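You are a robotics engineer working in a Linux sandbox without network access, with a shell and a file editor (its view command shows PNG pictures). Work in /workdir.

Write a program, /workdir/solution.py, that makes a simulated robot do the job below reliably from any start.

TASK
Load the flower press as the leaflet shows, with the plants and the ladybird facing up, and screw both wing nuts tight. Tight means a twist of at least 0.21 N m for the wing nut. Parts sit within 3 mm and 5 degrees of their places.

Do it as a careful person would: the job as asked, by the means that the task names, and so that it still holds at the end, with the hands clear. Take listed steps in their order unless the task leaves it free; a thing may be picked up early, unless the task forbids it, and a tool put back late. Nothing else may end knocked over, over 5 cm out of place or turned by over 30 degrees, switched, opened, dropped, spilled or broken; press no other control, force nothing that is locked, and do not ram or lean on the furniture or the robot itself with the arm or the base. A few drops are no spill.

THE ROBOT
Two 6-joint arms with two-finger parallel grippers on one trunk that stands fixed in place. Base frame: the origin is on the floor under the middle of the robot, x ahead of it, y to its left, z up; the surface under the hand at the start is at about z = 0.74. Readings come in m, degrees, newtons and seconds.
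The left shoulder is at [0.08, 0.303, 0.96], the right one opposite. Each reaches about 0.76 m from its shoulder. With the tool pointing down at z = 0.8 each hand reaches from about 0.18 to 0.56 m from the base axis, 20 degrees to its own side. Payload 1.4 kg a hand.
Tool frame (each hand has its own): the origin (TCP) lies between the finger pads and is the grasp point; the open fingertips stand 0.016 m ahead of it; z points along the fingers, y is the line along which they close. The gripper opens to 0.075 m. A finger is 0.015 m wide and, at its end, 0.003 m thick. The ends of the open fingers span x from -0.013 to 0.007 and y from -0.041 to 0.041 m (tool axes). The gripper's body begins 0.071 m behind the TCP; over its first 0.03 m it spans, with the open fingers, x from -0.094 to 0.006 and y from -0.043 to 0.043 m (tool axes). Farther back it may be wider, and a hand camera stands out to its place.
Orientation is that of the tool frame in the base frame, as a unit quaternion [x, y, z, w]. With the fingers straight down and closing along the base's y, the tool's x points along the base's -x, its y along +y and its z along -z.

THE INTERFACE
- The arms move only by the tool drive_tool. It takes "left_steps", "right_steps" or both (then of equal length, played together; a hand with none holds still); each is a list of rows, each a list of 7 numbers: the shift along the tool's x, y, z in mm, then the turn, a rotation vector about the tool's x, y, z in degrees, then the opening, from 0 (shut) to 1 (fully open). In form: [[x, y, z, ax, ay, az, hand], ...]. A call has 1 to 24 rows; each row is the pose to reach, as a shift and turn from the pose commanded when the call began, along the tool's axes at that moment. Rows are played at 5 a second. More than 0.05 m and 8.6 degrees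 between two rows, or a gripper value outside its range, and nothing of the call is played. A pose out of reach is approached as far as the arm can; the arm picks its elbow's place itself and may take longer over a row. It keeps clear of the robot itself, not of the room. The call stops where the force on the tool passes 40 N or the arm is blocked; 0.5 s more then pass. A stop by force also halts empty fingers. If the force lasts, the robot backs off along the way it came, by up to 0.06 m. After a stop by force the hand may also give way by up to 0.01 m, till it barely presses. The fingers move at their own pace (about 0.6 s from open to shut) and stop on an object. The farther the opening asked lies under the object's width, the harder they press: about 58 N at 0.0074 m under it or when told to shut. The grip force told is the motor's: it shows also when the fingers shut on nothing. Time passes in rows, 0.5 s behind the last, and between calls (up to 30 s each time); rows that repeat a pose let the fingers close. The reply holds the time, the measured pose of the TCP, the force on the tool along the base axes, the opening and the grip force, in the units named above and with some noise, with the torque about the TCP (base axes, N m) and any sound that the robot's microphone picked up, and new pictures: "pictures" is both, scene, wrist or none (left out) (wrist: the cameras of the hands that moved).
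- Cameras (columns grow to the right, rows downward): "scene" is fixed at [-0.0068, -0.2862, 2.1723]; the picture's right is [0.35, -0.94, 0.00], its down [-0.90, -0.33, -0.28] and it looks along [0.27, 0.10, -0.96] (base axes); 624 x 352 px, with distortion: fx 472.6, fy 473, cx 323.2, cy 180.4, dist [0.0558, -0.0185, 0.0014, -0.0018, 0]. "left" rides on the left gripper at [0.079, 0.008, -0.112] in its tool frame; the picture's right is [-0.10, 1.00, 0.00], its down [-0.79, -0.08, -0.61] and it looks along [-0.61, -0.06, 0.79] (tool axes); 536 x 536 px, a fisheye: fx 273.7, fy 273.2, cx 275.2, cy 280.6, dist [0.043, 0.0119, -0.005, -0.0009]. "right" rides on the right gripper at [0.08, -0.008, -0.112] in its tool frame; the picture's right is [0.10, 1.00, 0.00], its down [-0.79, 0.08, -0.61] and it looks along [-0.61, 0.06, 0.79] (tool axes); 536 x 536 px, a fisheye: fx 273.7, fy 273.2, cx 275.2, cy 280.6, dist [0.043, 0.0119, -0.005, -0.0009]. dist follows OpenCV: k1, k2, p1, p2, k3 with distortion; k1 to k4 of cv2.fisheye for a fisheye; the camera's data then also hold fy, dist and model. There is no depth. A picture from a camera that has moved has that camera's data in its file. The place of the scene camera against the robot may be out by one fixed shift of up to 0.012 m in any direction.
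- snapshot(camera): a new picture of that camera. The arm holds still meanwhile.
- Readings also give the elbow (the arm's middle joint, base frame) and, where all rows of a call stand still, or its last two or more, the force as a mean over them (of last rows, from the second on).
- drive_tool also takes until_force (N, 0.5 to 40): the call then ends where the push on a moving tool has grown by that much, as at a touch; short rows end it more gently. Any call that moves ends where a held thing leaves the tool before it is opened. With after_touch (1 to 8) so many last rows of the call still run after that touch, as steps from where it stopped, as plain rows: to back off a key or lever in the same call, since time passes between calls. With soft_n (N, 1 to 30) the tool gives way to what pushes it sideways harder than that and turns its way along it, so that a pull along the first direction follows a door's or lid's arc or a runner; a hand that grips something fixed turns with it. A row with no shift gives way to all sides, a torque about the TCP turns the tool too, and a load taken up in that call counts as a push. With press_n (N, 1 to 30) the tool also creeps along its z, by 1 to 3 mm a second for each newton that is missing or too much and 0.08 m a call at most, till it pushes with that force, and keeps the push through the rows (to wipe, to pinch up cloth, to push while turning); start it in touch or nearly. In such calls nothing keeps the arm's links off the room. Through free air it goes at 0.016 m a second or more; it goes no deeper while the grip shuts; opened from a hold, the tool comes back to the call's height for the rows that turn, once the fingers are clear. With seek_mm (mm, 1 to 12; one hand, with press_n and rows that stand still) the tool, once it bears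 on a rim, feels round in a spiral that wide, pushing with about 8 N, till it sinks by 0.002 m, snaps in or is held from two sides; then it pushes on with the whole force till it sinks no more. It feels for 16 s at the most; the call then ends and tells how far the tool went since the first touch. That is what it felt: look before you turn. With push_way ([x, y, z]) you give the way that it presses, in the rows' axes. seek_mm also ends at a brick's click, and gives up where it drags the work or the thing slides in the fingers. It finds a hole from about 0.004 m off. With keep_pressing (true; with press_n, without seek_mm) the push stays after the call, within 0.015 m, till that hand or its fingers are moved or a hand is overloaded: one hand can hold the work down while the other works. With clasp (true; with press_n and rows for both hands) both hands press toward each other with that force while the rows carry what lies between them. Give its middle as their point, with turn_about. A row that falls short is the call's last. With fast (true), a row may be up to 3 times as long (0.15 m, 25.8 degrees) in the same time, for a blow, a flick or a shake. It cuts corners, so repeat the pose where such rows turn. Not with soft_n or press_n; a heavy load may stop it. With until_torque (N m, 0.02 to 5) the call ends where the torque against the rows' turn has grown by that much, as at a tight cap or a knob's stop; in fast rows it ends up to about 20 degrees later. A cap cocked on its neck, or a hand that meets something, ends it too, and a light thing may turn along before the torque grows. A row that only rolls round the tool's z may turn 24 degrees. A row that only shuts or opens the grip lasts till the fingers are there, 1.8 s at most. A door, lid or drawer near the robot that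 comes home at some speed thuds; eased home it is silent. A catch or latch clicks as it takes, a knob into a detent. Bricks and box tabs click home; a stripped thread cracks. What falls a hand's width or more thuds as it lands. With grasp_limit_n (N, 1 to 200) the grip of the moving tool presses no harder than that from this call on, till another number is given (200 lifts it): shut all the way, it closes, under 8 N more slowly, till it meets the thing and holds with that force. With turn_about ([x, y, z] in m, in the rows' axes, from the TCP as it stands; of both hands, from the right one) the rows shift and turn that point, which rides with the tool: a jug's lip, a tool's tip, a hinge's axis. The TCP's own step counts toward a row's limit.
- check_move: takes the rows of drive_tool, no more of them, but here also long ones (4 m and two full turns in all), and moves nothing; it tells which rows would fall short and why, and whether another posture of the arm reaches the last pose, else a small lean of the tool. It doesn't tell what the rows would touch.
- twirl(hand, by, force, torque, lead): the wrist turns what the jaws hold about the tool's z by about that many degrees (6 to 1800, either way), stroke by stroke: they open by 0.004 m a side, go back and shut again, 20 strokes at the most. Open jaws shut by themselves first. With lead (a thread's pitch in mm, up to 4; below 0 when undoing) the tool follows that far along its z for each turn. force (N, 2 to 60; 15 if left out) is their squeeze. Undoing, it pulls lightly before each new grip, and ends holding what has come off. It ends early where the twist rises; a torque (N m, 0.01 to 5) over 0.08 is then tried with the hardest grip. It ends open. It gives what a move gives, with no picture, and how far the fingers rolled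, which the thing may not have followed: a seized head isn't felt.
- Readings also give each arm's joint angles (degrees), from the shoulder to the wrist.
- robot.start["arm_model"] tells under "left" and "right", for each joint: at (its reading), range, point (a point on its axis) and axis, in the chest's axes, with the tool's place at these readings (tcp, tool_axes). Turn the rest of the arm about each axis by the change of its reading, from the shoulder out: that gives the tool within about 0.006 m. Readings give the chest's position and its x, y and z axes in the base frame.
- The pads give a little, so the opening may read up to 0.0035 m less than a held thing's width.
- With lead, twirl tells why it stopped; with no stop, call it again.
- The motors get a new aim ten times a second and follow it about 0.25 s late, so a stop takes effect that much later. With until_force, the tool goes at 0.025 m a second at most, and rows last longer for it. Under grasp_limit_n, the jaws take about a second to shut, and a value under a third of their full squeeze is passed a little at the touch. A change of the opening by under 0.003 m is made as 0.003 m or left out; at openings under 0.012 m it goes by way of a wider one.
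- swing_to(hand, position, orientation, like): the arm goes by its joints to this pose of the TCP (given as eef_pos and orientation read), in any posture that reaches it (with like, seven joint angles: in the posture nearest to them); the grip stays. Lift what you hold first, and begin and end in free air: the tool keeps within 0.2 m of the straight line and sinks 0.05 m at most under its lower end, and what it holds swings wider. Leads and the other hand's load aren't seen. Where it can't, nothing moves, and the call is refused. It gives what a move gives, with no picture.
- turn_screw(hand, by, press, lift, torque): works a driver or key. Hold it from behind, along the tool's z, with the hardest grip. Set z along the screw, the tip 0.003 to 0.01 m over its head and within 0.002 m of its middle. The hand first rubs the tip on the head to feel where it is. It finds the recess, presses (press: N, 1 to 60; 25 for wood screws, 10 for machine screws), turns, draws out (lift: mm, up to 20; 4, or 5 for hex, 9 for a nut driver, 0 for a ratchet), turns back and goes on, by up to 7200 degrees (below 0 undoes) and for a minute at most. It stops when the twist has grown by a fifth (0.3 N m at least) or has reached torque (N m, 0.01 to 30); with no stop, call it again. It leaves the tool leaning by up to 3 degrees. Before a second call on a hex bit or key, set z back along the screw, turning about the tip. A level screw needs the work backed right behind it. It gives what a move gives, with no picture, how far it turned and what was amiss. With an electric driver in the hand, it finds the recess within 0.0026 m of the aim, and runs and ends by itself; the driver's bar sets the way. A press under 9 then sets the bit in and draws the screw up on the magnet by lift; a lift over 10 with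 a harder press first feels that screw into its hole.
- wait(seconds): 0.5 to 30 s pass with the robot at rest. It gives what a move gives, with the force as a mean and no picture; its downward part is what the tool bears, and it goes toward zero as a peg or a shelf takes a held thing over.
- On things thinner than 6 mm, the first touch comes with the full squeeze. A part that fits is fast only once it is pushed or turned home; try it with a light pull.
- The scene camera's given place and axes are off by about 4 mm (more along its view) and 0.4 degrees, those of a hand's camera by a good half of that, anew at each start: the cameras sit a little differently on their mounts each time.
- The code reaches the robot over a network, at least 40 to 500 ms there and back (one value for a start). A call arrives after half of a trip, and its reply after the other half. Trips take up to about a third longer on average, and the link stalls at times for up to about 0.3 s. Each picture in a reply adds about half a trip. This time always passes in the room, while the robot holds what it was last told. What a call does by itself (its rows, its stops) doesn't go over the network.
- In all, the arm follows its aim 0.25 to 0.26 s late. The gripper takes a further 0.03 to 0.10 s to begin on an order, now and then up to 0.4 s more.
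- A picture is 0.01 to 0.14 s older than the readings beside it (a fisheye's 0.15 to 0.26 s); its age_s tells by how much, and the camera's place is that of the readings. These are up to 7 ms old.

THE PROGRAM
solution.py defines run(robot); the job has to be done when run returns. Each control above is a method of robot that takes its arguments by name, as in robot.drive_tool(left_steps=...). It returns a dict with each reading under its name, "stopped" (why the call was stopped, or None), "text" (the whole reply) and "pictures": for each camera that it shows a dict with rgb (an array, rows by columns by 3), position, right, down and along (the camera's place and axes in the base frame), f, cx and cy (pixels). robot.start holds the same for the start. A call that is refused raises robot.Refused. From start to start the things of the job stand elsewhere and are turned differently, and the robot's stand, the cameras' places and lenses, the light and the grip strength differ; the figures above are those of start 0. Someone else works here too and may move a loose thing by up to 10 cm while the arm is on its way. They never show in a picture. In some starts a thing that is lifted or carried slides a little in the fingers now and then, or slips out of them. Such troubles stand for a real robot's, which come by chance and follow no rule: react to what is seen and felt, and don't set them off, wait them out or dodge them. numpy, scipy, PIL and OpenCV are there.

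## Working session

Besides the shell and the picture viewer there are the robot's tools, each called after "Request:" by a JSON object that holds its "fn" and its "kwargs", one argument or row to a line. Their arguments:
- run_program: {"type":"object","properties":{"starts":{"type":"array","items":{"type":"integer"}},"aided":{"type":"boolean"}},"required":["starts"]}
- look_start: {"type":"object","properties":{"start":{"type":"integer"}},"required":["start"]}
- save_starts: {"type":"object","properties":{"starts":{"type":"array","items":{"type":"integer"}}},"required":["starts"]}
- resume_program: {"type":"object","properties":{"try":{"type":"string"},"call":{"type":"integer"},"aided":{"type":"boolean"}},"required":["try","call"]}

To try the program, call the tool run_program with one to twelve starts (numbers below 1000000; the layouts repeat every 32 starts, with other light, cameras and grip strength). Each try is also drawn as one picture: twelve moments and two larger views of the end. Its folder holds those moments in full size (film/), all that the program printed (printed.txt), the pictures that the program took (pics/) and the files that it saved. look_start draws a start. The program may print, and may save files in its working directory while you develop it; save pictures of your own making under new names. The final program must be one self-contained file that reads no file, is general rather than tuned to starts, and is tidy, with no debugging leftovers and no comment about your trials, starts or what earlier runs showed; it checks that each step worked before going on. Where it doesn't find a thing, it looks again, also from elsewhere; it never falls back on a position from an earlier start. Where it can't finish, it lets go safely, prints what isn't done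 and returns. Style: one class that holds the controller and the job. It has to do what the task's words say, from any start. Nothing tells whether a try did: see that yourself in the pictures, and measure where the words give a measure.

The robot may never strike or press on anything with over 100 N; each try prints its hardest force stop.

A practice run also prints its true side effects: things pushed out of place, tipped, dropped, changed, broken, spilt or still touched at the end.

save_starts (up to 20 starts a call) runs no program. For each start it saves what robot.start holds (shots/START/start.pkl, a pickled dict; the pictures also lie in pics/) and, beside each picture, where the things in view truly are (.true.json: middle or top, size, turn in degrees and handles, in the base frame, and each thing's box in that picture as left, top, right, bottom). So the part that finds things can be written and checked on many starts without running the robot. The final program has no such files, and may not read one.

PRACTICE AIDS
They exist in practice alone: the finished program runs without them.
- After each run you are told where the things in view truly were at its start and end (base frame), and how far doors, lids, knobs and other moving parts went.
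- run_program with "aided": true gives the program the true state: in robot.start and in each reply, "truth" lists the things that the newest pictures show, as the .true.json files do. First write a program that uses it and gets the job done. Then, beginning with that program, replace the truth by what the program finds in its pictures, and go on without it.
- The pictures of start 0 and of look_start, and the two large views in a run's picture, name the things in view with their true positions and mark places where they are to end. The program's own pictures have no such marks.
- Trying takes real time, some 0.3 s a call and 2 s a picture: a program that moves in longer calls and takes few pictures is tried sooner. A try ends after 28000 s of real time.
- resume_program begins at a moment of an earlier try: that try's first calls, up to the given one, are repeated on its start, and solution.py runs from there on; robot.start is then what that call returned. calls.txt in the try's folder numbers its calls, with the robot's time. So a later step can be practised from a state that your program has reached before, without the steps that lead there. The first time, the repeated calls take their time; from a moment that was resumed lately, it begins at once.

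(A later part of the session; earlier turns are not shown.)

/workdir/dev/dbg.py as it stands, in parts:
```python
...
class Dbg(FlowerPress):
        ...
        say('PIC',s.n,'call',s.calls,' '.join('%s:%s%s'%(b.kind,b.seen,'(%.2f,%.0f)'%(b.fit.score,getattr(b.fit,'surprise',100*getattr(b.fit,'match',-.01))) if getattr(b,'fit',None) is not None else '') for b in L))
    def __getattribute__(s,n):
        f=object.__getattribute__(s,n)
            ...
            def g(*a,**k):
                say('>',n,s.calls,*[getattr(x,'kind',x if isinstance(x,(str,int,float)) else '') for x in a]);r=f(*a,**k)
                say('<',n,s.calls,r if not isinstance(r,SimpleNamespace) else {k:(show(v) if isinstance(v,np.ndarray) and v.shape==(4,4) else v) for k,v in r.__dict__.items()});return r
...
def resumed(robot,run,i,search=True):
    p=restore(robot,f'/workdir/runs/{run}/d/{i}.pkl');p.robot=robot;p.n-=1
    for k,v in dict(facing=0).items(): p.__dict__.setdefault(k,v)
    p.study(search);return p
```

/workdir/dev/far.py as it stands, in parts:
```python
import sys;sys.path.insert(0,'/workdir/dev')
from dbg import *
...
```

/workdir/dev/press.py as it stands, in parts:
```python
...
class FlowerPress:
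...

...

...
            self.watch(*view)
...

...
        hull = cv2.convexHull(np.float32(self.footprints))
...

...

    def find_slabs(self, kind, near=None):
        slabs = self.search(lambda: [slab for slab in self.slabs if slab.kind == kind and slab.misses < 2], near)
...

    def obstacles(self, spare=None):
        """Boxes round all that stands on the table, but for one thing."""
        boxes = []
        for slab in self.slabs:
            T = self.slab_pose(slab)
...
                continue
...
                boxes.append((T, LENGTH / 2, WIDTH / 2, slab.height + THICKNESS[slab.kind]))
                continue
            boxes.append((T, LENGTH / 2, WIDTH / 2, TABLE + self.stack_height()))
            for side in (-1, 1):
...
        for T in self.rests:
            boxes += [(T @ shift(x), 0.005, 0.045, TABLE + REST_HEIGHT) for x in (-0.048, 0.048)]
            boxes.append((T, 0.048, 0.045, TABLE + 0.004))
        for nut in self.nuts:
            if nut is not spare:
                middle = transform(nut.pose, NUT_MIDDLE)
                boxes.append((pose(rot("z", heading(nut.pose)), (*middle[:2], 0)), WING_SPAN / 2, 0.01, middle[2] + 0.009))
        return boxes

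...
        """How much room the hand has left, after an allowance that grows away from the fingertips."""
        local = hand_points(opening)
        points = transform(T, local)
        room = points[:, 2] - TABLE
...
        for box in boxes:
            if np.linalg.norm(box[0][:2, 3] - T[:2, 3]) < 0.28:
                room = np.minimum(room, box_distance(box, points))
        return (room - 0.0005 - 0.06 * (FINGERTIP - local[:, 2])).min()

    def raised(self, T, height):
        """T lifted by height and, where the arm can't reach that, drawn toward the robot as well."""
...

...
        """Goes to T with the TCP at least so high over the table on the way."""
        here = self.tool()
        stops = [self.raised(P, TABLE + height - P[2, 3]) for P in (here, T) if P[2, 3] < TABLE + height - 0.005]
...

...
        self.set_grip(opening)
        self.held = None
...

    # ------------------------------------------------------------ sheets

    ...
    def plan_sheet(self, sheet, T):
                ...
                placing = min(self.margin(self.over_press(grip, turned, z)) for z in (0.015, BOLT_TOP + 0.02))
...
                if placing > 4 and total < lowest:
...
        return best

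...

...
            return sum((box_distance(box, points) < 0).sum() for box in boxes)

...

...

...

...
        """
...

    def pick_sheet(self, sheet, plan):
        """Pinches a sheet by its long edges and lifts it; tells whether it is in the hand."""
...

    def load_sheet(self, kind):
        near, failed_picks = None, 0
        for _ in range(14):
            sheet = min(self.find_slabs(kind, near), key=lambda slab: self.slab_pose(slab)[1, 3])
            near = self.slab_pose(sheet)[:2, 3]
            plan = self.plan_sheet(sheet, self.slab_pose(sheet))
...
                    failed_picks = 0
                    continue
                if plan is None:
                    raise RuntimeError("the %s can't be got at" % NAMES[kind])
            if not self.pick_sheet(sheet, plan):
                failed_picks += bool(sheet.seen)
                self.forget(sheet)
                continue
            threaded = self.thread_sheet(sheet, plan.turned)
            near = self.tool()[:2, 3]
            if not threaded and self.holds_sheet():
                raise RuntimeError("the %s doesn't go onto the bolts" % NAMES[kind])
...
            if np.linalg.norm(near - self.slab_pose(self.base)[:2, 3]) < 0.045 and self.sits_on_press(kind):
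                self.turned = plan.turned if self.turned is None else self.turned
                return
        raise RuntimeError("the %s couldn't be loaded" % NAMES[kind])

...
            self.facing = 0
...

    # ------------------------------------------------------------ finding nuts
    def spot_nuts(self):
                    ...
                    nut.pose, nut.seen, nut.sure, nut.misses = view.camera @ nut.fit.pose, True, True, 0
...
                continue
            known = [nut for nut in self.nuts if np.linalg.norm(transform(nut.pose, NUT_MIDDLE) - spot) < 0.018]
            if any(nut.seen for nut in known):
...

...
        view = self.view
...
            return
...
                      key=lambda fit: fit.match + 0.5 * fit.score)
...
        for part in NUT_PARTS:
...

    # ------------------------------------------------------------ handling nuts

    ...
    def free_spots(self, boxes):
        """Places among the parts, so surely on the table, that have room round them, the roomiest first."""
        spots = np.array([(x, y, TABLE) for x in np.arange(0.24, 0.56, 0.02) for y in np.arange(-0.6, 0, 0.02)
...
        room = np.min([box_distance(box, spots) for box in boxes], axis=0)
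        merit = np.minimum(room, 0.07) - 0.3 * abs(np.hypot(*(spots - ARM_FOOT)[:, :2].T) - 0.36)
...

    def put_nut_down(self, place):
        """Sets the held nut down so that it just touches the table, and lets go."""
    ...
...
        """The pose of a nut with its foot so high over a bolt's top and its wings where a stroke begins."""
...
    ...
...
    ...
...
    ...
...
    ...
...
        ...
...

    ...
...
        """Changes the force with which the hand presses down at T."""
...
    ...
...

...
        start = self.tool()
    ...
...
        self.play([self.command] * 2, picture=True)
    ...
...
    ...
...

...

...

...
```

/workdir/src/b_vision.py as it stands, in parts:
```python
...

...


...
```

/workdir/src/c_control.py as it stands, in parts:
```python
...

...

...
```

```bash
cd /workdir && ls -la src && cat > /tmp/e1.py <<'E'
import sys;sys.path.insert(0,'/workdir/dev')
from sub import *
# ---- constants
sub('a','''NUT_OPENING, NUT_SQUEEZE = 0.048, 40
''','''NUT_OPENING, NUT_SQUEEZE = 0.048, 40
STROKE_OPENING, STROKE_SQUEEZE = 0.044, 60
# Pressing down on a nut keeps the press from turning with it: forces in N, the twist asked for in N m.
RUN_PRESS, TIGHT_PRESS, TIGHT = 18, 29, 0.21
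''')
sub('b','''def hand_points(opening):
    """Points on the hand's surface in the tool's frame."""
    share = np.linspace(0, 1, 9)[:, None] ** 2''','''def slab_points(count, margin=0.0):
    """Points along the long edges and the middle line of a slab's underside."""
    return np.array([(x, y, 0) for x in np.linspace(-1, 1, count) * (LENGTH / 2 + margin)
                     for y in np.linspace(-1, 1, 3) * (WIDTH / 2 + margin)])


def hand_points(opening, count=9):
    """Points on the hand's surface in the tool's frame."""
    share = np.linspace(0, 1, count)[:, None] ** 2''')
# ---- control
sub('c','''        self.rests = []
        self.footprints = []
        self.turned = None
        self.facing = 0
''','''        self.fitted = {}
        self.rests = []
        self.footprints = []
        self.leaflet_foot = np.inf
        self.turned = None
        self.facing = 0
        self.adrift = False
        self.stroke_miss = np.zeros(3)
''')
sub('c','''                self.command = forward(self.joints)
                return False
        return True
''','''                self.command, self.adrift = forward(self.joints), True
                return False
        return True

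    def resume_command(self):
        """After a stop the commanded pose is known only roughly: names it anew, in free air."""
        T = self.command @ shift(z=-0.005)
        try:
            self.take_reply(self.robot.swing_to(hand="right", position=T[:3, 3].tolist(),
                                                orientation=Rotation.from_matrix(T[:3, :3]).as_quat().tolist()))
        except self.robot.Refused:
            return
        self.command, self.adrift = T, bool(self.reply["stopped"])
''')
sub('c','''            parts = int(max(np.linalg.norm(gap[3:]) / 0.045, np.degrees(np.linalg.norm(gap[:3])) / 8)) + 1
''','''            longest_turn = 20 if options.get("fast") else 8.5
            parts = int(max(np.linalg.norm(gap[3:]) / 0.045, np.degrees(np.linalg.norm(gap[:3])) / longest_turn)) + 1
''')
between('c','''    def study(self, search):''','''    def measure_held_sheet''','''    def study(self, search):
        self.take_view()
        for slab in sorted(self.slabs, key=lambda slab: np.linalg.norm(self.expect(slab)[0][:3, 3])):
            slab.seen = self.track(slab)
        for nut in self.fitted.values():
            if nut.seen:
                found = self.view.camera @ nut.fit.pose
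                nut.pose = pose(rot("z", heading(found)), found[:3, 3])
        if search:
            self.discover()
            self.spot_nuts()

    def take_view(self):
        """Prepares the newest picture, and measures and hides what is in the hand or on the bolts."""
        self.view = view = make_view(self.reply["pictures"]["right"], self.mount(), self.reply["right_width"])
        view.camera = self.camera()
        view.grey = self.grey
        mark_brass(view)
        if self.held is not None:
            self.measure_held_nut() if self.held.kind == "nut" else self.measure_held_sheet()
        for nut in self.fitted.values():
            self.measure_fitted_nut(nut)
        view.grey = self.grey = table_grey(view, self.grey)

''')
# ---- survey
sub('d','''    def find_slabs(self''','''    def survey(self):
        """Finds the parts, and from them the racks, the table's sure extent and the leaflet behind it all."""
        def all_slabs():
            return all(sum(slab.kind == kind for slab in self.slabs) >= self.wanted(kind) for kind in COLOUR)

        for view in SURVEY[:4]:
            self.watch(*view)
        self.search(lambda: all_slabs() and sum(nut.sure for nut in self.nuts) >= 2)
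        self.find_slabs("base")
        self.rests = [self.slab_pose(slab) for slab in self.slabs if slab.height > TABLE + REST_HEIGHT / 2]
        self.footprints = np.concatenate([transform(self.slab_pose(slab), slab_points(2)) for slab in self.slabs]
                                         + [transform(nut.pose, NUT_POINTS) for nut in self.nuts if nut.sure])[:, :2]
        self.leaflet_foot = self.footprints[:, 0].max() + 0.03

    def on_table(self, point, room):
        """Whether a point lies so far within the ring of the parts' first places, and so surely on the table."""
        hull = cv2.convexHull(np.float32(self.footprints))
        return cv2.pointPolygonTest(hull, (float(point[0]), float(point[1])), True) > room

    def find_slabs(self''')
between('e','''    def obstacles(self''','''    def raised(self''','''    def obstacles(self, spare=None):
        """Boxes round all that stands on the table, but for one thing."""
        boxes = []
        for slab in self.slabs:
            T = self.slab_pose(slab)
            if slab is spare:
                continue
            if slab is not self.base:
                boxes.append((T, LENGTH / 2, WIDTH / 2, slab.height + THICKNESS[slab.kind]))
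                continue
            boxes.append((T, LENGTH / 2, WIDTH / 2, TABLE + self.stack_height()))
            for side in (-1, 1):
                radius, top = (WING_SPAN / 2, BOLT_TOP + 0.012) if side in self.fitted else (0.005, BOLT_TOP)
                boxes.append((T @ shift(side * HOLE_X), radius, radius, TABLE + top))
        for T in self.rests:
            boxes += [(T @ shift(x), 0.005, 0.045, TABLE + REST_HEIGHT) for x in (-0.048, 0.048)]
            boxes.append((T, 0.048, 0.045, TABLE + 0.004))
        for nut in self.nuts:
            if nut is not spare:
                middle = transform(nut.pose, NUT_MIDDLE)
                boxes.append((pose(rot("z", heading(nut.pose)), (*middle[:2], 0)), WING_SPAN / 2, 0.01, middle[2] + 0.009))
        return boxes

    def clearance(self, T, opening, boxes):
        """How much room the hand has left, after an allowance that grows away from the fingertips."""
        local = hand_points(opening)
        points = transform(T, local)
        room = points[:, 2] - TABLE
        room = np.minimum(room, self.leaflet_foot + 0.65 * room - points[:, 0])
        for box in boxes:
            if np.linalg.norm(box[0][:2, 3] - T[:2, 3]) < 0.28:
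                room = np.minimum(room, box_distance(box, points))
        return (room - 0.0005 - 0.06 * (FINGERTIP - local[:, 2])).min()

''')
between('e','''    def travel(self''','''    # ------------------------------------------------------------ sheets''','''    def travel(self, T, height=0.085, **options):
        """Goes to T with the TCP at least so high over the table on the way."""
        here = self.tool()
        stops = [self.raised(P, TABLE + height - P[2, 3]) for P in (here, T) if P[2, 3] < TABLE + height - 0.005]
        stops = [P for P in stops if self.margin(P) > 0]
        if self.adrift:
            if here[2, 3] < TABLE + height - 0.005 and stops:
                self.move(stops.pop(0), learn=False)
            self.resume_command()
        return self.move(*stops, T, rest=4, **options)

    def let_go(self, opening, height=0.03):
        self.set_grip(opening)
        self.held = None
        self.move(self.raised(self.tool(), height), step=0.008, rest=4)

''')
between('f','''    def let_go(self''','''    def put_nut_down''','')
between('f','''        hull = cv2.convexHull''','''        room = np.min''','''        spots = np.array([(x, y, TABLE) for x in np.arange(0.24, 0.56, 0.02) for y in np.arange(-0.6, 0, 0.02)
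                          if self.on_table((x, y), 0.015)])
''')
# ---- sheets: planning and sliding
sub('e','''                total = (cost + max(0, 12 - margin) / 4 + max(0, 15 - placing) / 3
                         + (8 if self.turned not in (None, turned) else 0))
                if placing > 4 and total < lowest:
                    best, lowest = SimpleNamespace(grip=grip, turned=turned, cost=total), total''',
'''                strain = cost + max(0, 12 - margin) / 4 + max(0, 15 - placing) / 3
                total = strain + (8 if self.turned not in (None, turned) else 0)
                if placing > 4 and total < lowest:
                    best, lowest = SimpleNamespace(grip=grip, turned=turned, strain=strain), total''')
between('e','''    def slide_way(self''','''    def pick_sheet(self''','''    def slide_room(self, sheet, T, way):
        """How far a sheet at T can slide along a way without meeting anything or leaving its rack."""
        boxes, outline = self.obstacles(sheet), slab_points(17, 0.004) + [0, 0, 0.001]
        rails = [(a[:2, 3] + b[:2, 3]) / 2 for a in self.rests for b in self.rests
                 if np.linalg.norm(a[:2, 3] - b[:2, 3]) < 0.1]

        def overlap(length):
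            points = transform(shift(*length * way) @ T, outline)
            return sum((box_distance(box, points) < 0).sum() for box in boxes)

        def borne(length):
            middle = (T[:3, 3] + length * way)[:2]
            if T[2, 3] < TABLE + REST_HEIGHT / 2:
                return self.on_table(middle, 0)
            return any(np.linalg.norm(middle - rail) < 0.026 for rail in rails)

        length = 0.0
        while length < 0.2 and borne(length + 0.005) and overlap(length + 0.005) <= overlap(length):
            length += 0.005
        return length

    def plan_push(self, sheet, T, way, length):
        """Where the fingertips begin and end to push a sheet by its edge, and their opening; or None.

        Two fingers keep the sheet straight. Shut ones reach farther, and do for a short way.
        """
        top = T[2, 3] + THICKNESS[sheet.kind]
        edge = T[:3, 3] - way * (abs(way @ T[:3, :2]) @ [LENGTH / 2, WIDTH / 2])
        aside = np.cross([0, 0, 1], way)
        behind = np.degrees(np.arctan2(-way[1], -way[0]))
        opening = 0.045 if abs(way @ T[:3, 1]) > 0.5 else 0.03
        options = [(opening, length, rot("z", behind + flip) @ rot("y", -lean))
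                   for lean in range(0, 50, 5) for flip in (0, 180)]
        options += [(0.0, min(length, 0.06), rot("z", bearing(edge)) @ rot("y", -lean) @ rot("z", turn))
                    for lean in range(0, 65, 5) for turn in (0, 45, -45, 75, -75, 90, -90, 105, -105)]
        others, boxes = self.obstacles(sheet), self.obstacles()
        for opening, length, R in options:
            points = hand_points(opening, 25) @ (R @ DOWN).T
            height = max(top - 0.008, TABLE + 0.0005) - points[:, 2].min()
            low = points[points[:, 2] + height < top]
            touch = edge - way * (low @ way).max() - aside * (low @ aside).mean()
            start, end = (pose(R @ DOWN, (*(touch + along * way)[:2], height)) for along in (-0.008, length))
            if (min(self.margin(start), self.margin(end), self.margin(shift(z=0.018) @ start) + 3) > 5
                    and self.clearance(shift(z=0.002) @ start, opening, boxes) > 0
                    and all(self.clearance(shift(*share * length * way + [0, 0, 0.002]) @ start, opening, others) > 0
                            for share in (0.3, 0.6, 1.05))):
                return SimpleNamespace(start=start, end=end, opening=opening)
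        return None

    def plan_slide(self, sheet):
        """The shortest push that brings a sheet where it can be pinched well, else the one that helps most."""
        T = self.slab_pose(sheet)
        on_rest = sheet.flat and sheet.height > TABLE + REST_HEIGHT / 2
        T = pose(rot("z", heading(T)), (*T[:2, 3], sheet.height if on_rest else TABLE))
        options = []
        for way in (T[:3, 1], -T[:3, 1]) if on_rest else (T[:3, 1], -T[:3, 1], T[:3, 0], -T[:3, 0]):
            room = self.slide_room(sheet, T, way)
            for length in np.unique(np.minimum(np.arange(0.025, 0.2, 0.015), room)) if room > 0.012 else ():
                plan = self.plan_sheet(sheet, shift(*way * (length - 0.008)) @ T)
                astray = abs(np.hypot(*(T[:3, 3] + length * way - ARM_FOOT)[:2]) - 0.4)
                options.append(((20 + 100 * astray if plan is None else plan.strain) + 40 * length, way, length))
                if plan is not None and plan.strain < 2.5:
                    break
        for _, way, length in sorted(options, key=lambda option: option[0])[:8]:
            push = self.plan_push(sheet, T, way, length)
            if push is not None:
                return push
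        return None

    def slide_sheet(self, sheet, push):
        planned = self.slab_pose(sheet)
        self.travel(self.raised(push.start, 0.03), grip=push.opening / FULL_OPENING)
        self.look()
        moved = self.slab_pose(sheet)[:3, 3] - planned[:3, 3]
        start, end = shift(*moved[:2]) @ push.start, shift(*moved[:2]) @ push.end
        if sheet.seen is not False and np.linalg.norm(moved) < 0.01 and self.margin(start) > 1:
            self.reach(self.raised(start, 0.016), 0.003, 0.003, 3, step=0.008)
            self.reach(start, 0.003, 0.0015, 3, 3, step=0.005)
            self.move(end, step=0.005, learn=False)
            self.move(shift(*0.005 * (start - end)[:3, 3] / np.linalg.norm((start - end)[:3, 3])) @ end,
                      self.raised(end, 0.03), step=0.006, rest=0)
        self.forget(sheet)
        self.watch(*(planned + end - start)[:2, 3], 0.22)

''')
between('e','''    def load_sheet(self''',None,'''    def load_sheet(self, kind):
        near, failed_picks = None, 0
        for _ in range(14):
            sheet = min(self.find_slabs(kind, near), key=lambda slab: self.slab_pose(slab)[1, 3])
            near = self.slab_pose(sheet)[:2, 3]
            plan = self.plan_sheet(sheet, self.slab_pose(sheet))
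            if plan is None or plan.strain > 7 or failed_picks > 1:
                push = self.plan_slide(sheet)
                if push is not None:
                    self.slide_sheet(sheet, push)
                    failed_picks = 0
                    continue
                if plan is None:
                    raise RuntimeError("the %s can't be got at" % NAMES[kind])
            if not self.pick_sheet(sheet, plan):
                failed_picks += bool(sheet.seen)
                self.forget(sheet)
                continue
            threaded = self.thread_sheet(sheet, plan.turned)
            near = self.tool()[:2, 3]
            if not threaded and self.holds_sheet():
                raise RuntimeError("the %s doesn't go onto the bolts" % NAMES[kind])
            self.let_go(0.063, 0.04)
            if np.linalg.norm(near - self.slab_pose(self.base)[:2, 3]) < 0.045 and self.sits_on_press(kind):
                self.turned = plan.turned if self.turned is None else self.turned
                return
        raise RuntimeError("the %s couldn't be loaded" % NAMES[kind])

    def read_facing(self):
        """Finds which way the ladybird looks, so that the leaves round it can serve as marks."""
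        scores = {-1: 0.0, 1: 0.0}
        for turn in (0, 40):
            self.find_press(turn)
            for self.facing in scores:
                fit = self.measure(self.base)
                scores[self.facing] += 0 if fit is None else fit.score
            self.facing = 0
        self.facing = max(scores, key=scores.get)
''')
sub('d','''    def find_slabs(self''','''    def find_press(self, turn=0.0):
        """Looks at the press from close by, and searches for it if it isn't there."""
        near = self.slab_pose(self.base)[:2, 3]
        self.watch(*near, 0.2, turn)
        if not self.search(lambda: self.base.seen, near):
            raise RuntimeError("the press can't be found")

    def find_slabs(self''')
# ---- nuts on the press
sub('f','''        for spot in brass_spots(view, TABLE):
            known''','''        top, spots = TABLE + self.stack_height(), []
        if self.base is not None:
            to_press = inverse(self.slab_pose(self.base))
            spots = [spot for spot in brass_spots(view, top)
                     if (abs(transform(to_press, spot)[:2]) < [LENGTH / 2 + 0.003, WIDTH / 2 + 0.003]).all()]
        on_press = [(spot - eye) / np.linalg.norm(spot - eye) for spot in spots]
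        spots += [spot for spot in brass_spots(view, TABLE)
                  if all(sight @ (spot - eye) < 0.9999 * np.linalg.norm(spot - eye) for sight in on_press)]
        for spot in spots:
            if any(np.linalg.norm(self.on_bolt(side, 0)[:3, 3] - spot) < 0.02 for side in self.fitted):
                continue
            known''')
sub('f','''    # ------------------------------------------------------------ handling nuts''','''    def measure_fitted_nut(self, nut):
        """Measures a nut on its bolt, whichever way its wings stand, and hides what it covers."""
        view = self.view
        nut.seen = None
        T = inverse(view.camera) @ self.on_bolt(nut.side, nut.height)
        if T[2, 3] < 0.4 * np.linalg.norm(T[:3, 3]) or T[2, 3] > 0.45:
            return
        guesses = [T @ pose(rot("z", angle)) for angle in range(0, 180, 12)]
        guesses.sort(key=lambda guess: -nut_match(view, guess, slide=True)[0])
        nut.fit = max((fit_nut(view, guess, pose_doubt([2, 2, 8], 0.002), (8, 5, 3)) for guess in guesses[:2]),
                      key=lambda fit: fit.match + 0.5 * fit.score)
        if nut.fit.seen.mean() > 0.4:
            nut.seen = bool(nut.fit.match > 0.5 and nut.fit.score > 0.6 and tilt(view.camera @ nut.fit.pose) < 12)
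        for part in NUT_PARTS:
            hide(view, transform(nut.fit.pose if nut.seen else guesses[0], part), 2 if nut.seen else 4)

    # ------------------------------------------------------------ handling nuts''')
E
python /tmp/e1.py
cat > src/g_screw.py <<'E'

    # ------------------------------------------------------------ bringing the press within reach

    def on_bolt(self, side, height, press=None):
        """The pose of a nut with its foot so high over a bolt's top and its wings where a stroke begins."""
        point = transform(self.slab_pose(self.base) if press is None else press, [side * HOLE_X, 0, BOLT_TOP + height])
        return pose(rot("z", bearing(point) + 5), point)

    def stroke_margin(self, side, press=None):
        """The least joint margin of a half turn round a bolt."""
        start = self.on_bolt(side, 0.004, press)
        return min(self.margin(self.nut_grip(start @ pose(rot("z", -angle)), 0, SCREW_LEAN)) for angle in range(0, 181, 45))

    def is_free_for_press(self, T, room):
        points = transform(T, slab_points(17, room) + [0, 0, 0.001])
        return all(box_distance(box, points).min() > 0 for box in self.obstacles(self.base))

    def press_grip(self, goal):
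        """A pose in the press's frame that pinches its long sides both where it stands and at a goal, or None."""
        here, boxes, others = self.slab_pose(self.base), self.obstacles(), self.obstacles(self.base)
        for _, grip in self.sheet_grips(-0.004, (0,)):
            if (all(self.margin(shift(z=z) @ T @ grip) > 3 for T in (here, goal) for z in (0, 0.022))
                    and self.clearance(here @ grip, SHEET_OPENING, boxes) > 0
                    and self.clearance(goal @ grip, SHEET_OPENING, others) > 0):
                return grip
        return None

    def move_press(self, goal, grip):
        """Pinches the press by its long sides and sets it down at a goal."""
        planned = self.slab_pose(self.base)
        self.travel(self.raised(planned @ grip, 0.055), grip=SHEET_OPENING / FULL_OPENING)
        self.look()
        here = self.slab_pose(self.base)
        if self.base.seen and np.linalg.norm(here[:3, 3] - planned[:3, 3]) < 0.01:
            self.reach(self.raised(here @ grip, 0.04), 0.002, 0.004, 2, step=0.008)
            self.reach(here @ grip, 0.002, 0.002, 2, 3, step=0.005)
            if abs(self.set_grip(0, SHEET_SQUEEZE, 7) - WIDTH) < 0.004:
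                lift = shift(z=0.022)
                self.move(lift @ here @ grip, lift @ goal @ grip, step=0.006, learn=False)
                self.lower_onto(shift(z=-0.001) @ goal @ grip, 0.004)
                self.place_slab(self.base, goal, 0.004, 3.0)
                self.base.along = goal[:2, 0]
            self.let_go(SHEET_OPENING, 0.055)
        self.find_press()

    def bring_within_reach(self, side):
        """Moves the press, no more than need be, if the hand can't turn a nut on this bolt where it stands."""
        for _ in range(4):
            if self.stroke_margin(side) > 9:
                return
            here, steps = self.slab_pose(self.base), np.arange(-0.2, 0.201, 0.01)
            moves = sorted(itertools.product(steps, steps, range(-90, 91, 15)),
                           key=lambda move: np.hypot(move[0], move[1]) + 0.0008 * abs(move[2]))
            for x, y, turn in moves:
                goal = shift(x, y) @ here @ pose(rot("z", turn))
                radii = np.hypot(*(transform(goal, [(-HOLE_X, 0, 0), (HOLE_X, 0, 0)]) - ARM_FOOT)[:, :2].T)
                if (0.24 < radii.min() and radii.max() < 0.495 and self.on_table(goal[:2, 3], 0.02)
                        and all(self.on_table(point, -0.02) for point in transform(goal, slab_points(2)))
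                        and self.is_free_for_press(goal, 0.008) and self.stroke_margin(side, goal) > 14):
                    grip = self.press_grip(goal)
                    if grip is not None:
                        self.move_press(goal, grip)
                        break
            else:
                break
        if self.stroke_margin(side) < 3:
            raise RuntimeError("a bolt is out of the hand's reach")

    def put_press_back(self, home):
        for _ in range(3):
            error = untwist(inverse(home) @ self.slab_pose(self.base))
            if np.linalg.norm(error[3:]) < 0.035 and abs(np.degrees(error[2])) < 20:
                return
            here = self.slab_pose(self.base)
            goals = [home @ twist(share * error) for share in (0.15, 0.3, 0.45, 0.0)]
            goals = [goal for goal in goals if self.is_free_for_press(goal, 0.003) and self.press_grip(goal) is not None]
            if not goals or here is None:
                return
            self.move_press(goals[0], self.press_grip(goals[0]))

    # ------------------------------------------------------------ screwing

    def bear_down(self, T, start, end, **options):
        """Changes the force with which the hand presses down at T."""
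        return self.follow([self.joints_for(T)] * 3, rest=1, press=np.linspace(start, end, 4)[1:], **options)

    def turn_range(self, nut, tool, most):
        """How far the hand at a tool pose can turn a nut clockwise."""
        in_nut = inverse(nut.pose) @ tool
        angle = 0
        while angle < most and self.margin(nut.pose @ pose(rot("z", -angle - 5)) @ in_nut) > 3:
            angle += 5
        return min(angle, most)

    def read_twist(self, nut):
        """The torque against a clockwise turn about a nut's axis."""
        lever = self.tool()[:3, 3] - nut.pose[:3, 3]
        return self.reply["right_ft_torque"][2] + np.cross(lever, self.reply["right_contact_force"])[2]

    def turn_nut(self, nut, by, **options):
        """Turns the gripped nut clockwise about its axis while pressing it down; tells whether it ran freely."""
        start = self.tool()
        in_nut = inverse(nut.pose) @ start
        by = self.turn_range(nut, start, by)
        angles = np.linspace(0, by, int(np.ceil(by / 7.9)) + 1)[1:]
        free = self.bear_down(start, 0, RUN_PRESS) and by > 0 and self.follow(
            [self.joints_for(nut.pose @ pose(rot("z", -angle)) @ in_nut) for angle in angles],
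            rest=0, press=RUN_PRESS, **options)
        if free:
            nut.idle_twists.append(self.read_twist(nut))
        nut.pose = nut.pose @ pose(rot("z", wrap(heading(self.tool()) - heading(start) + 90) - 90))
        self.bear_down(nut.pose @ in_nut, RUN_PRESS * free, 0)
        return free

    def height_over_press(self, nut):
        """How high the held nut is over the press's underside, whether the press stands or hangs from it."""
        self.play([self.command] * 2, picture=True)
        self.take_view()
        standing = self.expect(self.base)[0]
        hanging = shift(*nut.in_camera[:3, 3] - transform(standing, [nut.side * HOLE_X, 0, BOLT_TOP - 0.002])) @ standing
        fits = [self.fit_stack(T, pose_doubt(3, 0.004), (8, 5, 3)) for T in (standing, hanging)]
        fits = [fit for fit in fits if fit is not None and fit.valid]
        if not fits or not nut.seen:
            return np.nan
        return (inverse(max(fits, key=lambda fit: fit.score).pose) @ nut.in_camera)[2, 3]

    def has_caught(self, nut):
        """Pulls lightly: a nut that has caught its thread takes the press along."""
        start, before = self.tool(), self.height_over_press(nut)
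        self.move(self.raised(start, 0.009), step=0.003, learn=False)
        lift = self.tool()[2, 3] - start[2, 3]
        if not self.height_over_press(nut) - before < lift / 2:
            return False
        self.move(start, step=0.003, learn=False)
        return True

    def start_nut(self, nut, side):
        """Sets the held nut on a bolt and turns it until its thread has caught; tells whether it has."""
        def target(height):
            return shift(*nudge) @ self.on_bolt(side, height) @ inverse(self.mount() @ nut.in_camera)

        def misfit(tool):
            error = untwist(inverse(self.on_bolt(side, 0.003)) @ shift(*-nudge) @ tool @ self.mount() @ nut.in_camera)
            return np.r_[np.degrees(error[:3]) / [2.5, 2.5, 6], error[3:] / [0.0006, 0.0006, 0.002]]

        nut.side, nut.idle_twists = side, []
        for attempt in range(8):
            nudge = 0.001 * (attempt > 1) * np.array([np.cos(2.4 * attempt), np.sin(2.4 * attempt), 0])
            swing = np.degrees(np.arcsin((self.mount() @ nut.in_camera)[0, 2]))
            if not self.holds_nut() or abs(swing + SCREW_LEAN) > 15 or min(self.margin(target(z)) for z in (0, 0.005)) < 1:
                return False
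            self.travel(self.raised(target(0), 0.02))
            self.look(search=True)
            if not self.base.seen:
                self.find_press()
                continue
            if self.holds_nut() and self.margin(target(0.003)) > 1:
                self.move(target(0.003), step=0.003)
                self.settle(misfit, 3)
                self.look()
            if not (self.holds_nut() and nut.seen and self.base.seen):
                continue
            self.settle(misfit, 6)
            self.move(target(-0.002), step=0.001, learn=False)
            nut.pose = pose(rot("z", heading(self.camera() @ nut.in_camera)), (self.camera() @ nut.in_camera)[:3, 3])
            self.turn_nut(nut, 180)
            caught = self.has_caught(nut)
            self.place_slab(self.base, self.slab_pose(self.base), 0.004, 3.0)
            if caught:
                return True
        return False

    def turn_back(self, nut):
        """Opens the hand, turns it back round the nut on its bolt, and looks."""
        self.set_grip(STROKE_OPENING, rows=1)
        back = 180 * np.floor((wrap(heading(self.on_bolt(nut.side, 0)) - heading(nut.pose) - 90) + 110) / 180)
        turns = np.linspace(0, back, int(back / 12) + 1)[1:] if back > 0 else [0]
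        waypoints = [self.joints_for(shift(*-self.stroke_miss * turn / 180)
                                     @ self.nut_grip(nut.pose @ pose(rot("z", turn)), 0, SCREW_LEAN)) for turn in turns]
        if min(map(joint_margin, waypoints)) < 0:
            nut.seen = None
            return
        self.place_slab(self.base, self.slab_pose(self.base), 0.002, 2.0 + 4 * (self.adrift or not self.base.seen))
        self.follow(waypoints, rest=5, learn=False, fast=True, picture=True)
        self.study(False)
        if nut.seen and back > 0:
            self.stroke_miss += 0.5 * np.clip(self.tool()[:3, 3] - self.stroke_grip(nut)[:3, 3], -0.004, 0.004)

    def stroke_grip(self, nut):
        """Of the two ways to grip a nut on its bolt, the one that leaves the most room to turn it."""
        ahead = wrap(heading(nut.pose) - heading(self.on_bolt(nut.side, 0)) + 70, 180) - 70
        nut.pose = pose(rot("z", heading(self.on_bolt(nut.side, 0)) + ahead), nut.pose[:3, 3])
        return self.nut_grip(nut.pose, 0, SCREW_LEAN)

    def return_to_nut(self, nut):
        """Backs off, finds the press, and comes down round the nut again; tells whether it is still on its bolt."""
        self.let_go(STROKE_OPENING)
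        self.find_press()
        self.bring_within_reach(nut.side)
        for turn in (0, -60, -120):
            above = self.raised(self.nut_grip(self.on_bolt(nut.side, 0) @ pose(rot("z", turn)), 0, SCREW_LEAN), 0.03)
            self.travel(above, grip=STROKE_OPENING / FULL_OPENING)
            self.look()
            if nut.seen:
                self.travel(self.raised(self.stroke_grip(nut), 0.03))
                self.move(self.stroke_grip(nut), step=0.005)
                self.look()
            if nut.seen:
                return True
        return False

    def tighten(self, nut):
        """Turns the gripped nut slowly while pressing it down hard; returns the twist that it came to bear."""
        start = self.tool()
        in_nut, idle = inverse(nut.pose) @ start, np.median(nut.idle_twists or [0.06])
        goal, force, twists = start, TIGHT_PRESS + 6, [0.0]
        self.bear_down(start, 0, force)
        for angle in np.arange(3, self.turn_range(nut, start, 60), 3):
            force = np.clip(force + 0.5 * (TIGHT_PRESS - self.reply["right_contact_force"][2]), TIGHT_PRESS, 46)
            goal = nut.pose @ pose(rot("z", -angle)) @ in_nut
            if not self.follow([self.joints_for(goal)], rest=2, press=force):
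                force = 0
                break
            twists.append(self.read_twist(nut) - idle)
            if min(twists[-2:]) > TIGHT + 0.07 or (angle > 20 and max(twists) < 0.08):
                break
        nut.pose = nut.pose @ pose(rot("z", heading(self.tool()) - heading(start)))
        self.bear_down(nut.pose @ in_nut, force, 0)
        return np.max(np.minimum(twists, [0, *twists[:-1]]))

    def run_down(self, nut):
        """Screws a nut that has caught down its bolt, half a turn at a time, and tight; tells whether it is."""
        self.held, self.fitted[nut.side] = None, nut
        nut.height, nut.twist, seated = -0.002, 0.0, False
        for _ in range(30):
            before = heading(self.slab_pose(self.base))
            self.turn_back(nut)
            if not (nut.seen and self.base.misses < 2 and self.stroke_margin(nut.side) > 1) and not self.return_to_nut(nut):
                del self.fitted[nut.side]
                return False
            nut.height = np.clip(nut.pose[2, 3] - TABLE - BOLT_TOP, -0.008, 0)
            seated = seated or abs(wrap(heading(self.slab_pose(self.base)) - before)) > 10
            grip = self.stroke_grip(nut)
            miss = untwist(inverse(grip) @ self.tool())
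            if np.linalg.norm(miss[3:]) > 0.002 or abs(np.degrees(miss[2])) > 4:
                self.reach(grip, tries=2, step=0.008)
            if abs(self.set_grip(0, STROKE_SQUEEZE, 4) - WING_SPAN) > 0.004:
                continue
            if not seated:
                end = heading(self.on_bolt(nut.side, 0)) - 180
                seated = not self.turn_nut(nut, wrap(heading(nut.pose) - end - 110) + 110, until_torque=0.12)
                continue
            nut.twist = max(nut.twist, self.tighten(nut))
            if nut.twist > TIGHT + 0.03:
                self.let_go(STROKE_OPENING)
                return True
            seated = nut.twist > 0.08
        raise RuntimeError("a wing nut doesn't get tight")

    def fasten(self, side):
        for _ in range(6):
            self.find_press()
            self.bring_within_reach(side)
            nut = self.take_nut()
            if self.start_nut(nut, side):
                if self.run_down(nut):
                    return
            else:
                self.put_away()
        raise RuntimeError("a wing nut doesn't go onto its bolt")

    # ------------------------------------------------------------ the job

    def put_away(self):
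        """Lays whatever the hand holds on a free part of the table."""
        if self.held is not None and self.reply["right_width"] > 0.02:
            boxes, held = self.obstacles(), self.mount() @ self.held.in_camera
            is_nut = self.held.kind == "nut"
            for spot, turn in itertools.product(self.free_spots(boxes), range(0, 360, 20)):
                place = pose(rot("z", turn), spot) @ inverse(held)
                if (self.margin(place) > 10 and self.can_reach(place, FULL_OPENING, boxes)
                        and (is_nut or self.is_free_for_press(place @ held, 0.003))):
                    self.travel(self.raised(place, 0.02))
                    self.lower_onto(place, 0.005)
                    break
        self.let_go(min(self.reply["right_width"] + 0.014, FULL_OPENING))

    def check_press(self):
        """Looks whether the loaded press stands with both nuts down on the ladybird board."""
        unseen = set(self.fitted)
        for turn in (0, 50, -50, 90):
            if unseen:
                self.find_press(turn)
                unseen -= {side for side, nut in self.fitted.items()
                           if nut.seen and nut.pose[2, 3] < TABLE + self.stack_height() + 0.004}
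        if unseen:
            raise RuntimeError("a wing nut isn't seen down on the board")

    def do_job(self):
        self.park_left_hand()
        self.survey()
        for kind in LEAFLET:
            self.load_sheet(kind)
        self.read_facing()
        home = self.slab_pose(self.base)
        for side in sorted((-1, 1), key=lambda side: -self.stroke_margin(side)):
            self.fasten(side)
        self.find_press()
        self.put_press_back(home)
        self.check_press()

    def run(self):
        try:
            self.do_job()
            print("The press is loaded; its wing nuts bore %s N m."
                  % " and ".join("%.2f" % nut.twist for nut in self.fitted.values()))
        except (RuntimeError, self.robot.Refused) as trouble:
            tight = sum(nut.twist > TIGHT for nut in self.fitted.values())
            print("Not done: %s. %d of 5 sheets are loaded and %d of 2 wing nuts are tight."
                  % (trouble, len(self.stack), tight))
            self.put_away()
        self.travel(pose(DOWN, (0.32, -0.35, TABLE + 0.2)))


def run(robot):
    FlowerPress(robot).run()
E
python dev/build.py && python - <<'E'
import sys,time;sys.path.insert(0,'/workdir/dev')
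from far import *
for s in range(32):
    p=world(s);out=[];t0=time.time()
    p.footprints=np.concatenate([transform(p.slab_pose(b),slab_points(2)) for b in p.slabs]+[transform(n.pose,NUT_POINTS) for n in p.nuts])[:,:2];p.leaflet_foot=p.footprints[:,0].max()+.03
    for k in LEAFLET:
        b=min([b for b in p.slabs if b.kind==k],key=lambda b:p.slab_pose(b)[1,3])
        for it in range(4):
            T=p.slab_pose(b);pl=p.plan_sheet(b,T)
            if pl is not None and pl.strain<=7: break
            u=p.plan_slide(b)
            if u is None: out.append(k+' NOPUSH');break
            d=(u.end-u.start)[:3,3];d*=1-.008/np.linalg.norm(d)
            out.append('%s %.0fmm o%.0f lean%.0f m%.0f'%(k,1e3*np.linalg.norm(d),u.opening*1e3,180-tilt(u.start),p.margin(u.start)))
            p.place_slab(b,shift(*d)@T)
        if pl is None: out.append(k+' FAIL')
        else:
            if pl.strain>3: out.append('%s strain %.1f'%(k,pl.strain))
            if p.turned is None: p.turned=pl.turned
            elif p.turned!=pl.turned: out.append(k+' flipped')
        p.forget(b);p.stack.append(k)
    class M(Exception):pass
    home=p.slab_pose(p.base)
    def mv(goal,grip):
        e=untwist(inverse(p.slab_pose(p.base))@goal);out.append('MOVE %.0fmm %.0fdeg'%(1e3*np.linalg.norm(e[3:]),np.degrees(e[2])));p.place_slab(p.base,goal)
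    p.move_press=mv
    for side in sorted((-1,1),key=lambda side:-p.stroke_margin(side)):
        try: p.bring_within_reach(side)
        except RuntimeError as e: out.append(str(e))
        p.fitted[side]=1;p.nuts=p.nuts[:-1]
    p.put_press_back(home)
    print(s,'%.0fs'%(time.time()-t0),' | '.join(out),flush=True)
E
```

```text
total 100
drwxr-xr-x 2 agent agent  4096 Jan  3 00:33 .
drwxr-xr-x 9 agent agent  4096 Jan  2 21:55 ..
-rw-r--r-- 1 agent agent  7771 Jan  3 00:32 a_geometry.py
-rw-r--r-- 1 agent agent 20632 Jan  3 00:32 b_vision.py
-rw-r--r-- 1 agent agent 21785 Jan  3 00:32 c_control.py
-rw-r--r-- 1 agent agent  1771 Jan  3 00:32 d_survey.py
-rw-r--r-- 1 agent agent 13565 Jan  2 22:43 e_sheets.py
-rw-r--r-- 1 agent agent  9739 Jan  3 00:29 f_nuts.py
-rw-r--r-- 1 agent agent  1313 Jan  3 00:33 g_screw.py
0 0s card strain 4.7
1 0s ladybird strain 5.2
2 0s fern 55mm o45 lean35 m12 | ladybird strain 4.2
3 0s 
4 0s 
5 0s ladybird 55mm o45 lean35 m26
6 0s card flipped | fern flipped
7 0s fern 40mm o45 lean25 m18 | MOVE 10mm 75deg | MOVE 9mm -64deg
8 0s fern 70mm o45 lean40 m25 | ladybird 70mm o45 lean40 m14
9 0s ladybird 60mm o0 lean40 m5 | ladybird 55mm o45 lean35 m27
10 0s fern 25mm o45 lean30 m25 | ladybird 85mm o45 lean40 m23
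11 0s 
12 0s fern strain 3.1 | ladybird 40mm o45 lean40 m25
13 0s 
14 0s ladybird 100mm o45 lean40 m8
15 0s ladybird 40mm o45 lean30 m24
16 0s 
17 0s ladybird 60mm o0 lean35 m9 | ladybird strain 5.0
18 0s fern 70mm o45 lean35 m24 | MOVE 90mm 0deg | MOVE 76mm 0deg
19 0s card flipped | fern strain 3.6
20 0s fern 85mm o45 lean40 m10 | ladybird 70mm o45 lean40 m26
21 0s 
22 0s fern 55mm o45 lean35 m19 | ladybird 40mm o45 lean30 m24
23 0s 
24 1s card flipped | fern flipped
25 0s ladybird 85mm o45 lean45 m20
26 0s 
27 1s card flipped | fern flipped | ladybird 70mm o45 lean35 m15 | MOVE 100mm 0deg | MOVE 85mm 0deg
28 0s 
29 0s fern 40mm o45 lean30 m14 | ladybird 70mm o45 lean40 m9
30 0s 
31 2s daisy 30mm o45 lean40 m24 | daisy NOPUSH | daisy FAIL | fern 85mm o45 lean40 m11 | ladybird NOPUSH | ladybird FAIL | MOVE 41mm 75deg | MOVE 35mm -64deg
```

```bash
cd /workdir && wc -l src/*.py && python - <<'E'
import sys,time;sys.path.insert(0,'/workdir/dev')
from far import *
p=world(31)
for b in list(p.slabs):
    if b.kind in('card','daisy','fern'): p.forget(b)
b=[b for b in p.slabs if b.kind=='ladybird'][0];T=p.slab_pose(b);print(show(T),np.hypot(*(T[:3,3]-ARM_FOOT)[:2]))
way=T[:3,1]*np.sign((ARM_FOOT-T[:3,3])@T[:3,1]);top=T[2,3]+.009;edge=T[:3,3]-way*.027;aside=np.cross([0,0,1],way)
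boxes=p.obstacles()
for depth in (.008,.005):
  for lean in range(45,80,5):
    row=[]
    for turn in (0,45,60,75,90,100,110,-90):
        R=rot('z',bearing(edge))@rot('y',-lean)@rot('z',turn)
        pts=hand_points(0,25)@(R@DOWN).T;h=top-depth-pts[:,2].min();low=pts[pts[:,2]+h<top]
        touch=edge-way*(low@way).max()-aside*(low@aside).mean();S=pose(R@DOWN,(*(touch-.005*way)[:2],h))
        row.append('%4.0f/%5.1f/%3.0f'%(p.margin(S),1e3*p.clearance(shift(z=.002)@S,0,boxes),1e3*np.ptp(low@way)))
    print(depth,lean,' '.join(row))
E
```

```text
  201 src/a_geometry.py
  418 src/b_vision.py
  449 src/c_control.py
   62 src/d_survey.py
  314 src/e_sheets.py
  200 src/f_nuts.py
  326 src/g_screw.py
 1970 total
(680.0 17.0 752.0 | h-65.00 rx0.00 ry-0.00) 0.6963397159433031
0.008 45  -99/  4.0/ 16  -99/  3.1/ 19  -99/  2.8/ 18  -99/  2.7/ 20  -99/  2.9/ 19  -99/  1.0/ 25  -99/  1.0/ 35  -99/  2.9/ 19
0.008 50  -99/ -3.1/167  -99/  2.1/ 22  -99/  1.7/ 21  -99/  1.6/ 23  -99/  1.7/ 22  -99/  1.5/ 32  -99/ -1.1/120  -99/  1.8/ 22
0.008 55  -99/ -5.3/  2  -99/ -3.1/155  -99/  2.7/ 24  -99/  2.6/ 25  -99/  2.9/ 26  -99/ -0.7/114  -99/ -0.7/  4  -99/  2.9/ 25
0.008 60  -99/ -7.4/  2  -99/ -6.1/ 27  -99/ -3.1/144  -99/ -0.7/103  -99/ -0.7/106  -99/ -0.7/  4  -99/ -0.7/  4  -99/ -0.7/103
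0.008 65  -99/ -4.6/ 27  -99/ -4.4/ 49  -99/ -7.3/ 42  -99/ -0.7/ 99  -99/ -0.7/102  -99/ -0.7/  3  -99/ -0.7/  3  -99/ -0.7/ 99
0.008 70  -99/ -4.6/ 27  -99/ -4.6/ 27  -99/ -4.6/ 47  -99/ -0.7/  3  -99/ -2.7/  6  -99/ -0.7/  3  -99/ -0.7/  2  -99/ -2.7/  6
0.008 75  -99/ -4.6/ 27  -99/ -4.6/ 27  -99/ -4.6/ 46  -99/ -1.4/  2  -99/ -4.0/  6  -99/ -4.0/  2  -99/ -4.0/  2  -99/ -4.0/  6
0.005 45  -99/  3.5/  6  -99/  3.0/ 12  -99/  2.9/ 13  -99/  2.8/ 12  -99/  2.9/ 12  -99/  3.5/ 16  -99/  1.3/ 21  -99/  2.9/ 11
0.005 50  -99/  2.7/  6  -99/  2.3/ 12  -99/  4.1/ 14  -99/  4.0/ 15  -99/  2.2/ 12  -99/  1.6/ 19  -99/ -0.7/118  -99/  2.2/ 11
0.005 55  -99/ -3.1/  2  -99/ -3.1/153  -99/  2.4/ 16  -99/  2.3/ 16  -99/  2.5/ 14  -99/ -0.7/112  -99/ -0.7/  2  -99/  2.5/ 14
0.005 60  -99/ -4.4/  2  -99/ -3.1/  3  -99/ -2.9/142  -99/ -0.7/101  -99/ -0.5/104  -99/ -0.7/  2  -99/ -0.7/  2  -99/ -0.7/101
0.005 65  -99/ -6.5/  2  -99/ -5.2/  2  -99/ -4.3/ 23  -99/ -0.7/  2  -99/ -0.7/102  -99/ -0.7/  2  -99/ -0.7/  2  -99/ -0.7/ 99
0.005 70  -99/ -4.5/ 27  -99/ -7.3/  2  -99/ -6.4/ 22  -99/ -0.7/  1  -99/ -0.7/  5  -99/ -0.7/  1  -99/ -0.7/  1  -99/ -0.7/  5
0.005 75  -99/ -4.6/ 27  -99/ -4.6/ 26  -99/ -4.4/ 26  -99/ -0.7/  1  -99/ -1.0/  5  -99/ -1.0/  1  -99/ -1.0/  1  -99/ -1.0/  5
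```

```bash
cd /workdir && cat > /tmp/e2.py <<'E'
import sys;sys.path.insert(0,'/workdir/dev')
from sub import *
sub('g','''            here = self.slab_pose(self.base)
            goals = [home''','''            goals = [home''')
sub('g','if not goals or here is None:','if not goals:')
sub('g','0.0008 * abs(move[2])','0.001 * abs(move[2])')
sub('e','''total = strain + (8 if self.turned not in (None, turned) else 0)''','''total = strain + 8 * (sheet.kind != "card" and self.turned not in (None, turned))''')
sub('e','''    def slide_room(self''','''    def choose_way_round(self):
        """Picks the way round in which all the printed sheets can best go on, so that they lie alike."""
        costs = {0: 0.0, 180: 0.0}
        for self.turned, sheet in itertools.product(costs, self.slabs):
            if sheet.kind in ("daisy", "fern", "ladybird"):
                T = self.slab_pose(sheet)
                inward = (ARM_FOOT - T[:3, 3]) * [1, 1, 0]
                plan = self.plan_sheet(sheet, shift(*inward * max(0, 1 - 0.52 / np.linalg.norm(inward))) @ T)
                costs[self.turned] += 0 if plan is None else plan.strain + 8 * (plan.turned != self.turned)
        self.turned = min(costs, key=costs.get)

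    def slide_room(self''')
sub('e','''                self.turned = plan.turned if self.turned is None else self.turned
''','')
sub('e','self.turned not in (None, turned)','turned != self.turned')
sub('c','self.turned = None','self.turned = 0')
sub('g','''        self.survey()
''','''        self.survey()
        self.choose_way_round()
''')
E
python /tmp/e2.py && python dev/build.py && python - <<'E'
s=open('/workdir/dev/dbg.py').read()
a=s.index('TRACE=');b=s.index('    def __getattribute__')
s=s[:a]+'''TRACE={'pick_nut','put_nut_down','plan_transfer','load_sheet','slide_sheet','sits_on_press','pick_sheet','thread_sheet','start_nut','has_caught','height_over_press','tighten','run_down','return_to_nut','move_press','put_away','turn_nut','resume_command','fasten','read_facing','check_press','survey'}
class Dbg(FlowerPress):
    n=0;calls=0;verbose=False
    def take_reply(s,r):
        super().take_reply(r);s.calls+=1
        snd=[l for l in r['text'].split('\\n') if 'sound' in l or 'heard' in l]
        if s.verbose or r['stopped'] or snd: say('  call',s.calls,'t',r['time'],'tool',show(s.tool()@pose(DOWN)),'w',r['right_width'],'F',r['right_contact_force'],r['right_ft_torque'][2],(r['stopped'] or '')[:70],snd or '')
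    def take_view(s):
        pre={k:v for k,v in s.__dict__.items() if k not in('robot','view')}
        os.makedirs('d',exist_ok=True);s.n+=1
        pickle.dump(pre,open(f'd/{s.n}.pkl','wb'))
        for b in s.slabs+list(s.fitted.values()): b.fit=None
        super().take_view()
    def read_twist(s,nut):
        t=super().read_twist(nut);say('   twist %.2f Fz %.0f h %.1f'%(t,s.reply['right_contact_force'][2],heading(s.tool())));return t
    def study(s,search):
        super().study(search)
        L=s.slabs+[n for n in s.nuts if search and n.seen]+([s.held] if s.held is not None else [])+list(s.fitted.values())
        fits=[b.fit for b in L if getattr(b,'fit',None) is not None]
        fits+=[f.sheet for f in fits if hasattr(f,'sheet')]
        cv2.imwrite(f'd/{s.n}.jpg',draw(s.view,s.reply['pictures']['right']['rgb'],fits))
        ex=''
        if s.base is not None:
            B=s.slab_pose(s.base);ex='B %.0f %.0f %.0f'%(*B[:2,3]*1e3,heading(B))
            for n in [s.held]+list(s.fitted.values()):
                if n is not None and n.kind=='nut' and n.seen and hasattr(n,'side'):
                    W=s.camera()@n.fit.pose;d=(W[:3,3]-s.on_bolt(n.side,0)[:3,3])*1e3
                    if np.linalg.norm(W[:3,3]-s.tool()[:3,3])<.06: ex+=' n-b %.1f %.1f %.1f tilt %.0f'%(*d,tilt(W))+(' miss %.1f %.1f %.1f'%tuple(1e3*(s.tool()[:3,3]-s.nut_grip(n.pose,0 if n.pose[:2,1]@s.tool()[:2,0]<0 else 180,SCREW_LEAN)[:3,3])) if n is not s.held else '')
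        say('PIC',s.n,'c',s.calls,'t%.0f'%s.reply['time'],' '.join('%s:%s%s'%(b.kind[:4],str(b.seen)[0],'(%.2f,%.0f)'%(b.fit.score,getattr(b.fit,'surprise',100*getattr(b.fit,'match',-.01))) if getattr(b,'fit',None) is not None else '') for b in L if b.seen is not None or b is s.base),ex,*true_nuts(s.reply))
'''+s[b:]
s=s.replace("for k,v in dict(facing=0).items()","for k,v in dict(facing=0,fitted={},leaflet_foot=np.inf,adrift=False,stroke_miss=np.zeros(3)).items()")
s=s.replace("say('>',n,s.calls,","n in('turn_nut','height_over_press','sits_on_press','has_caught','pick_sheet','thread_sheet') or say('>',n,s.calls,")
s+='''
def whole(robot):
    import traceback,time
    p=Dbg(robot);t0=time.time()
    try: p.run()
    except Exception:
        say(traceback.format_exc());print(traceback.format_exc()[-400:])
    p.report();dump(p);print(p.stack,p.calls,p.n,'%.0f s'%(time.time()-t0))
'''
open('/workdir/dev/dbg.py','w').write(s)
E
cat > solution.py <<'E'
import sys;sys.path.insert(0,'/workdir/dev')
from dbg import *
import traceback,time
def run(robot):
    p=resumed(robot,'022_start0',54);t0=time.time()
    try:
        p.footprints=np.array(p.footprints);p.leaflet_foot=.63
        p.read_facing();say('facing',p.facing)
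        home=p.slab_pose(p.base)
        for side in (1,-1): p.fasten(side)
        p.find_press();p.put_press_back(home);p.check_press()
        print([n.twist for n in p.fitted.values()])
    except Exception:
        say(traceback.format_exc());print(traceback.format_exc()[-300:])
    dump(p);print(p.stack,p.calls,p.n,time.time()-t0)
E
python -c "
import sys;sys.path.insert(0,'dev');import dbg"
```

```text
(no output)
```

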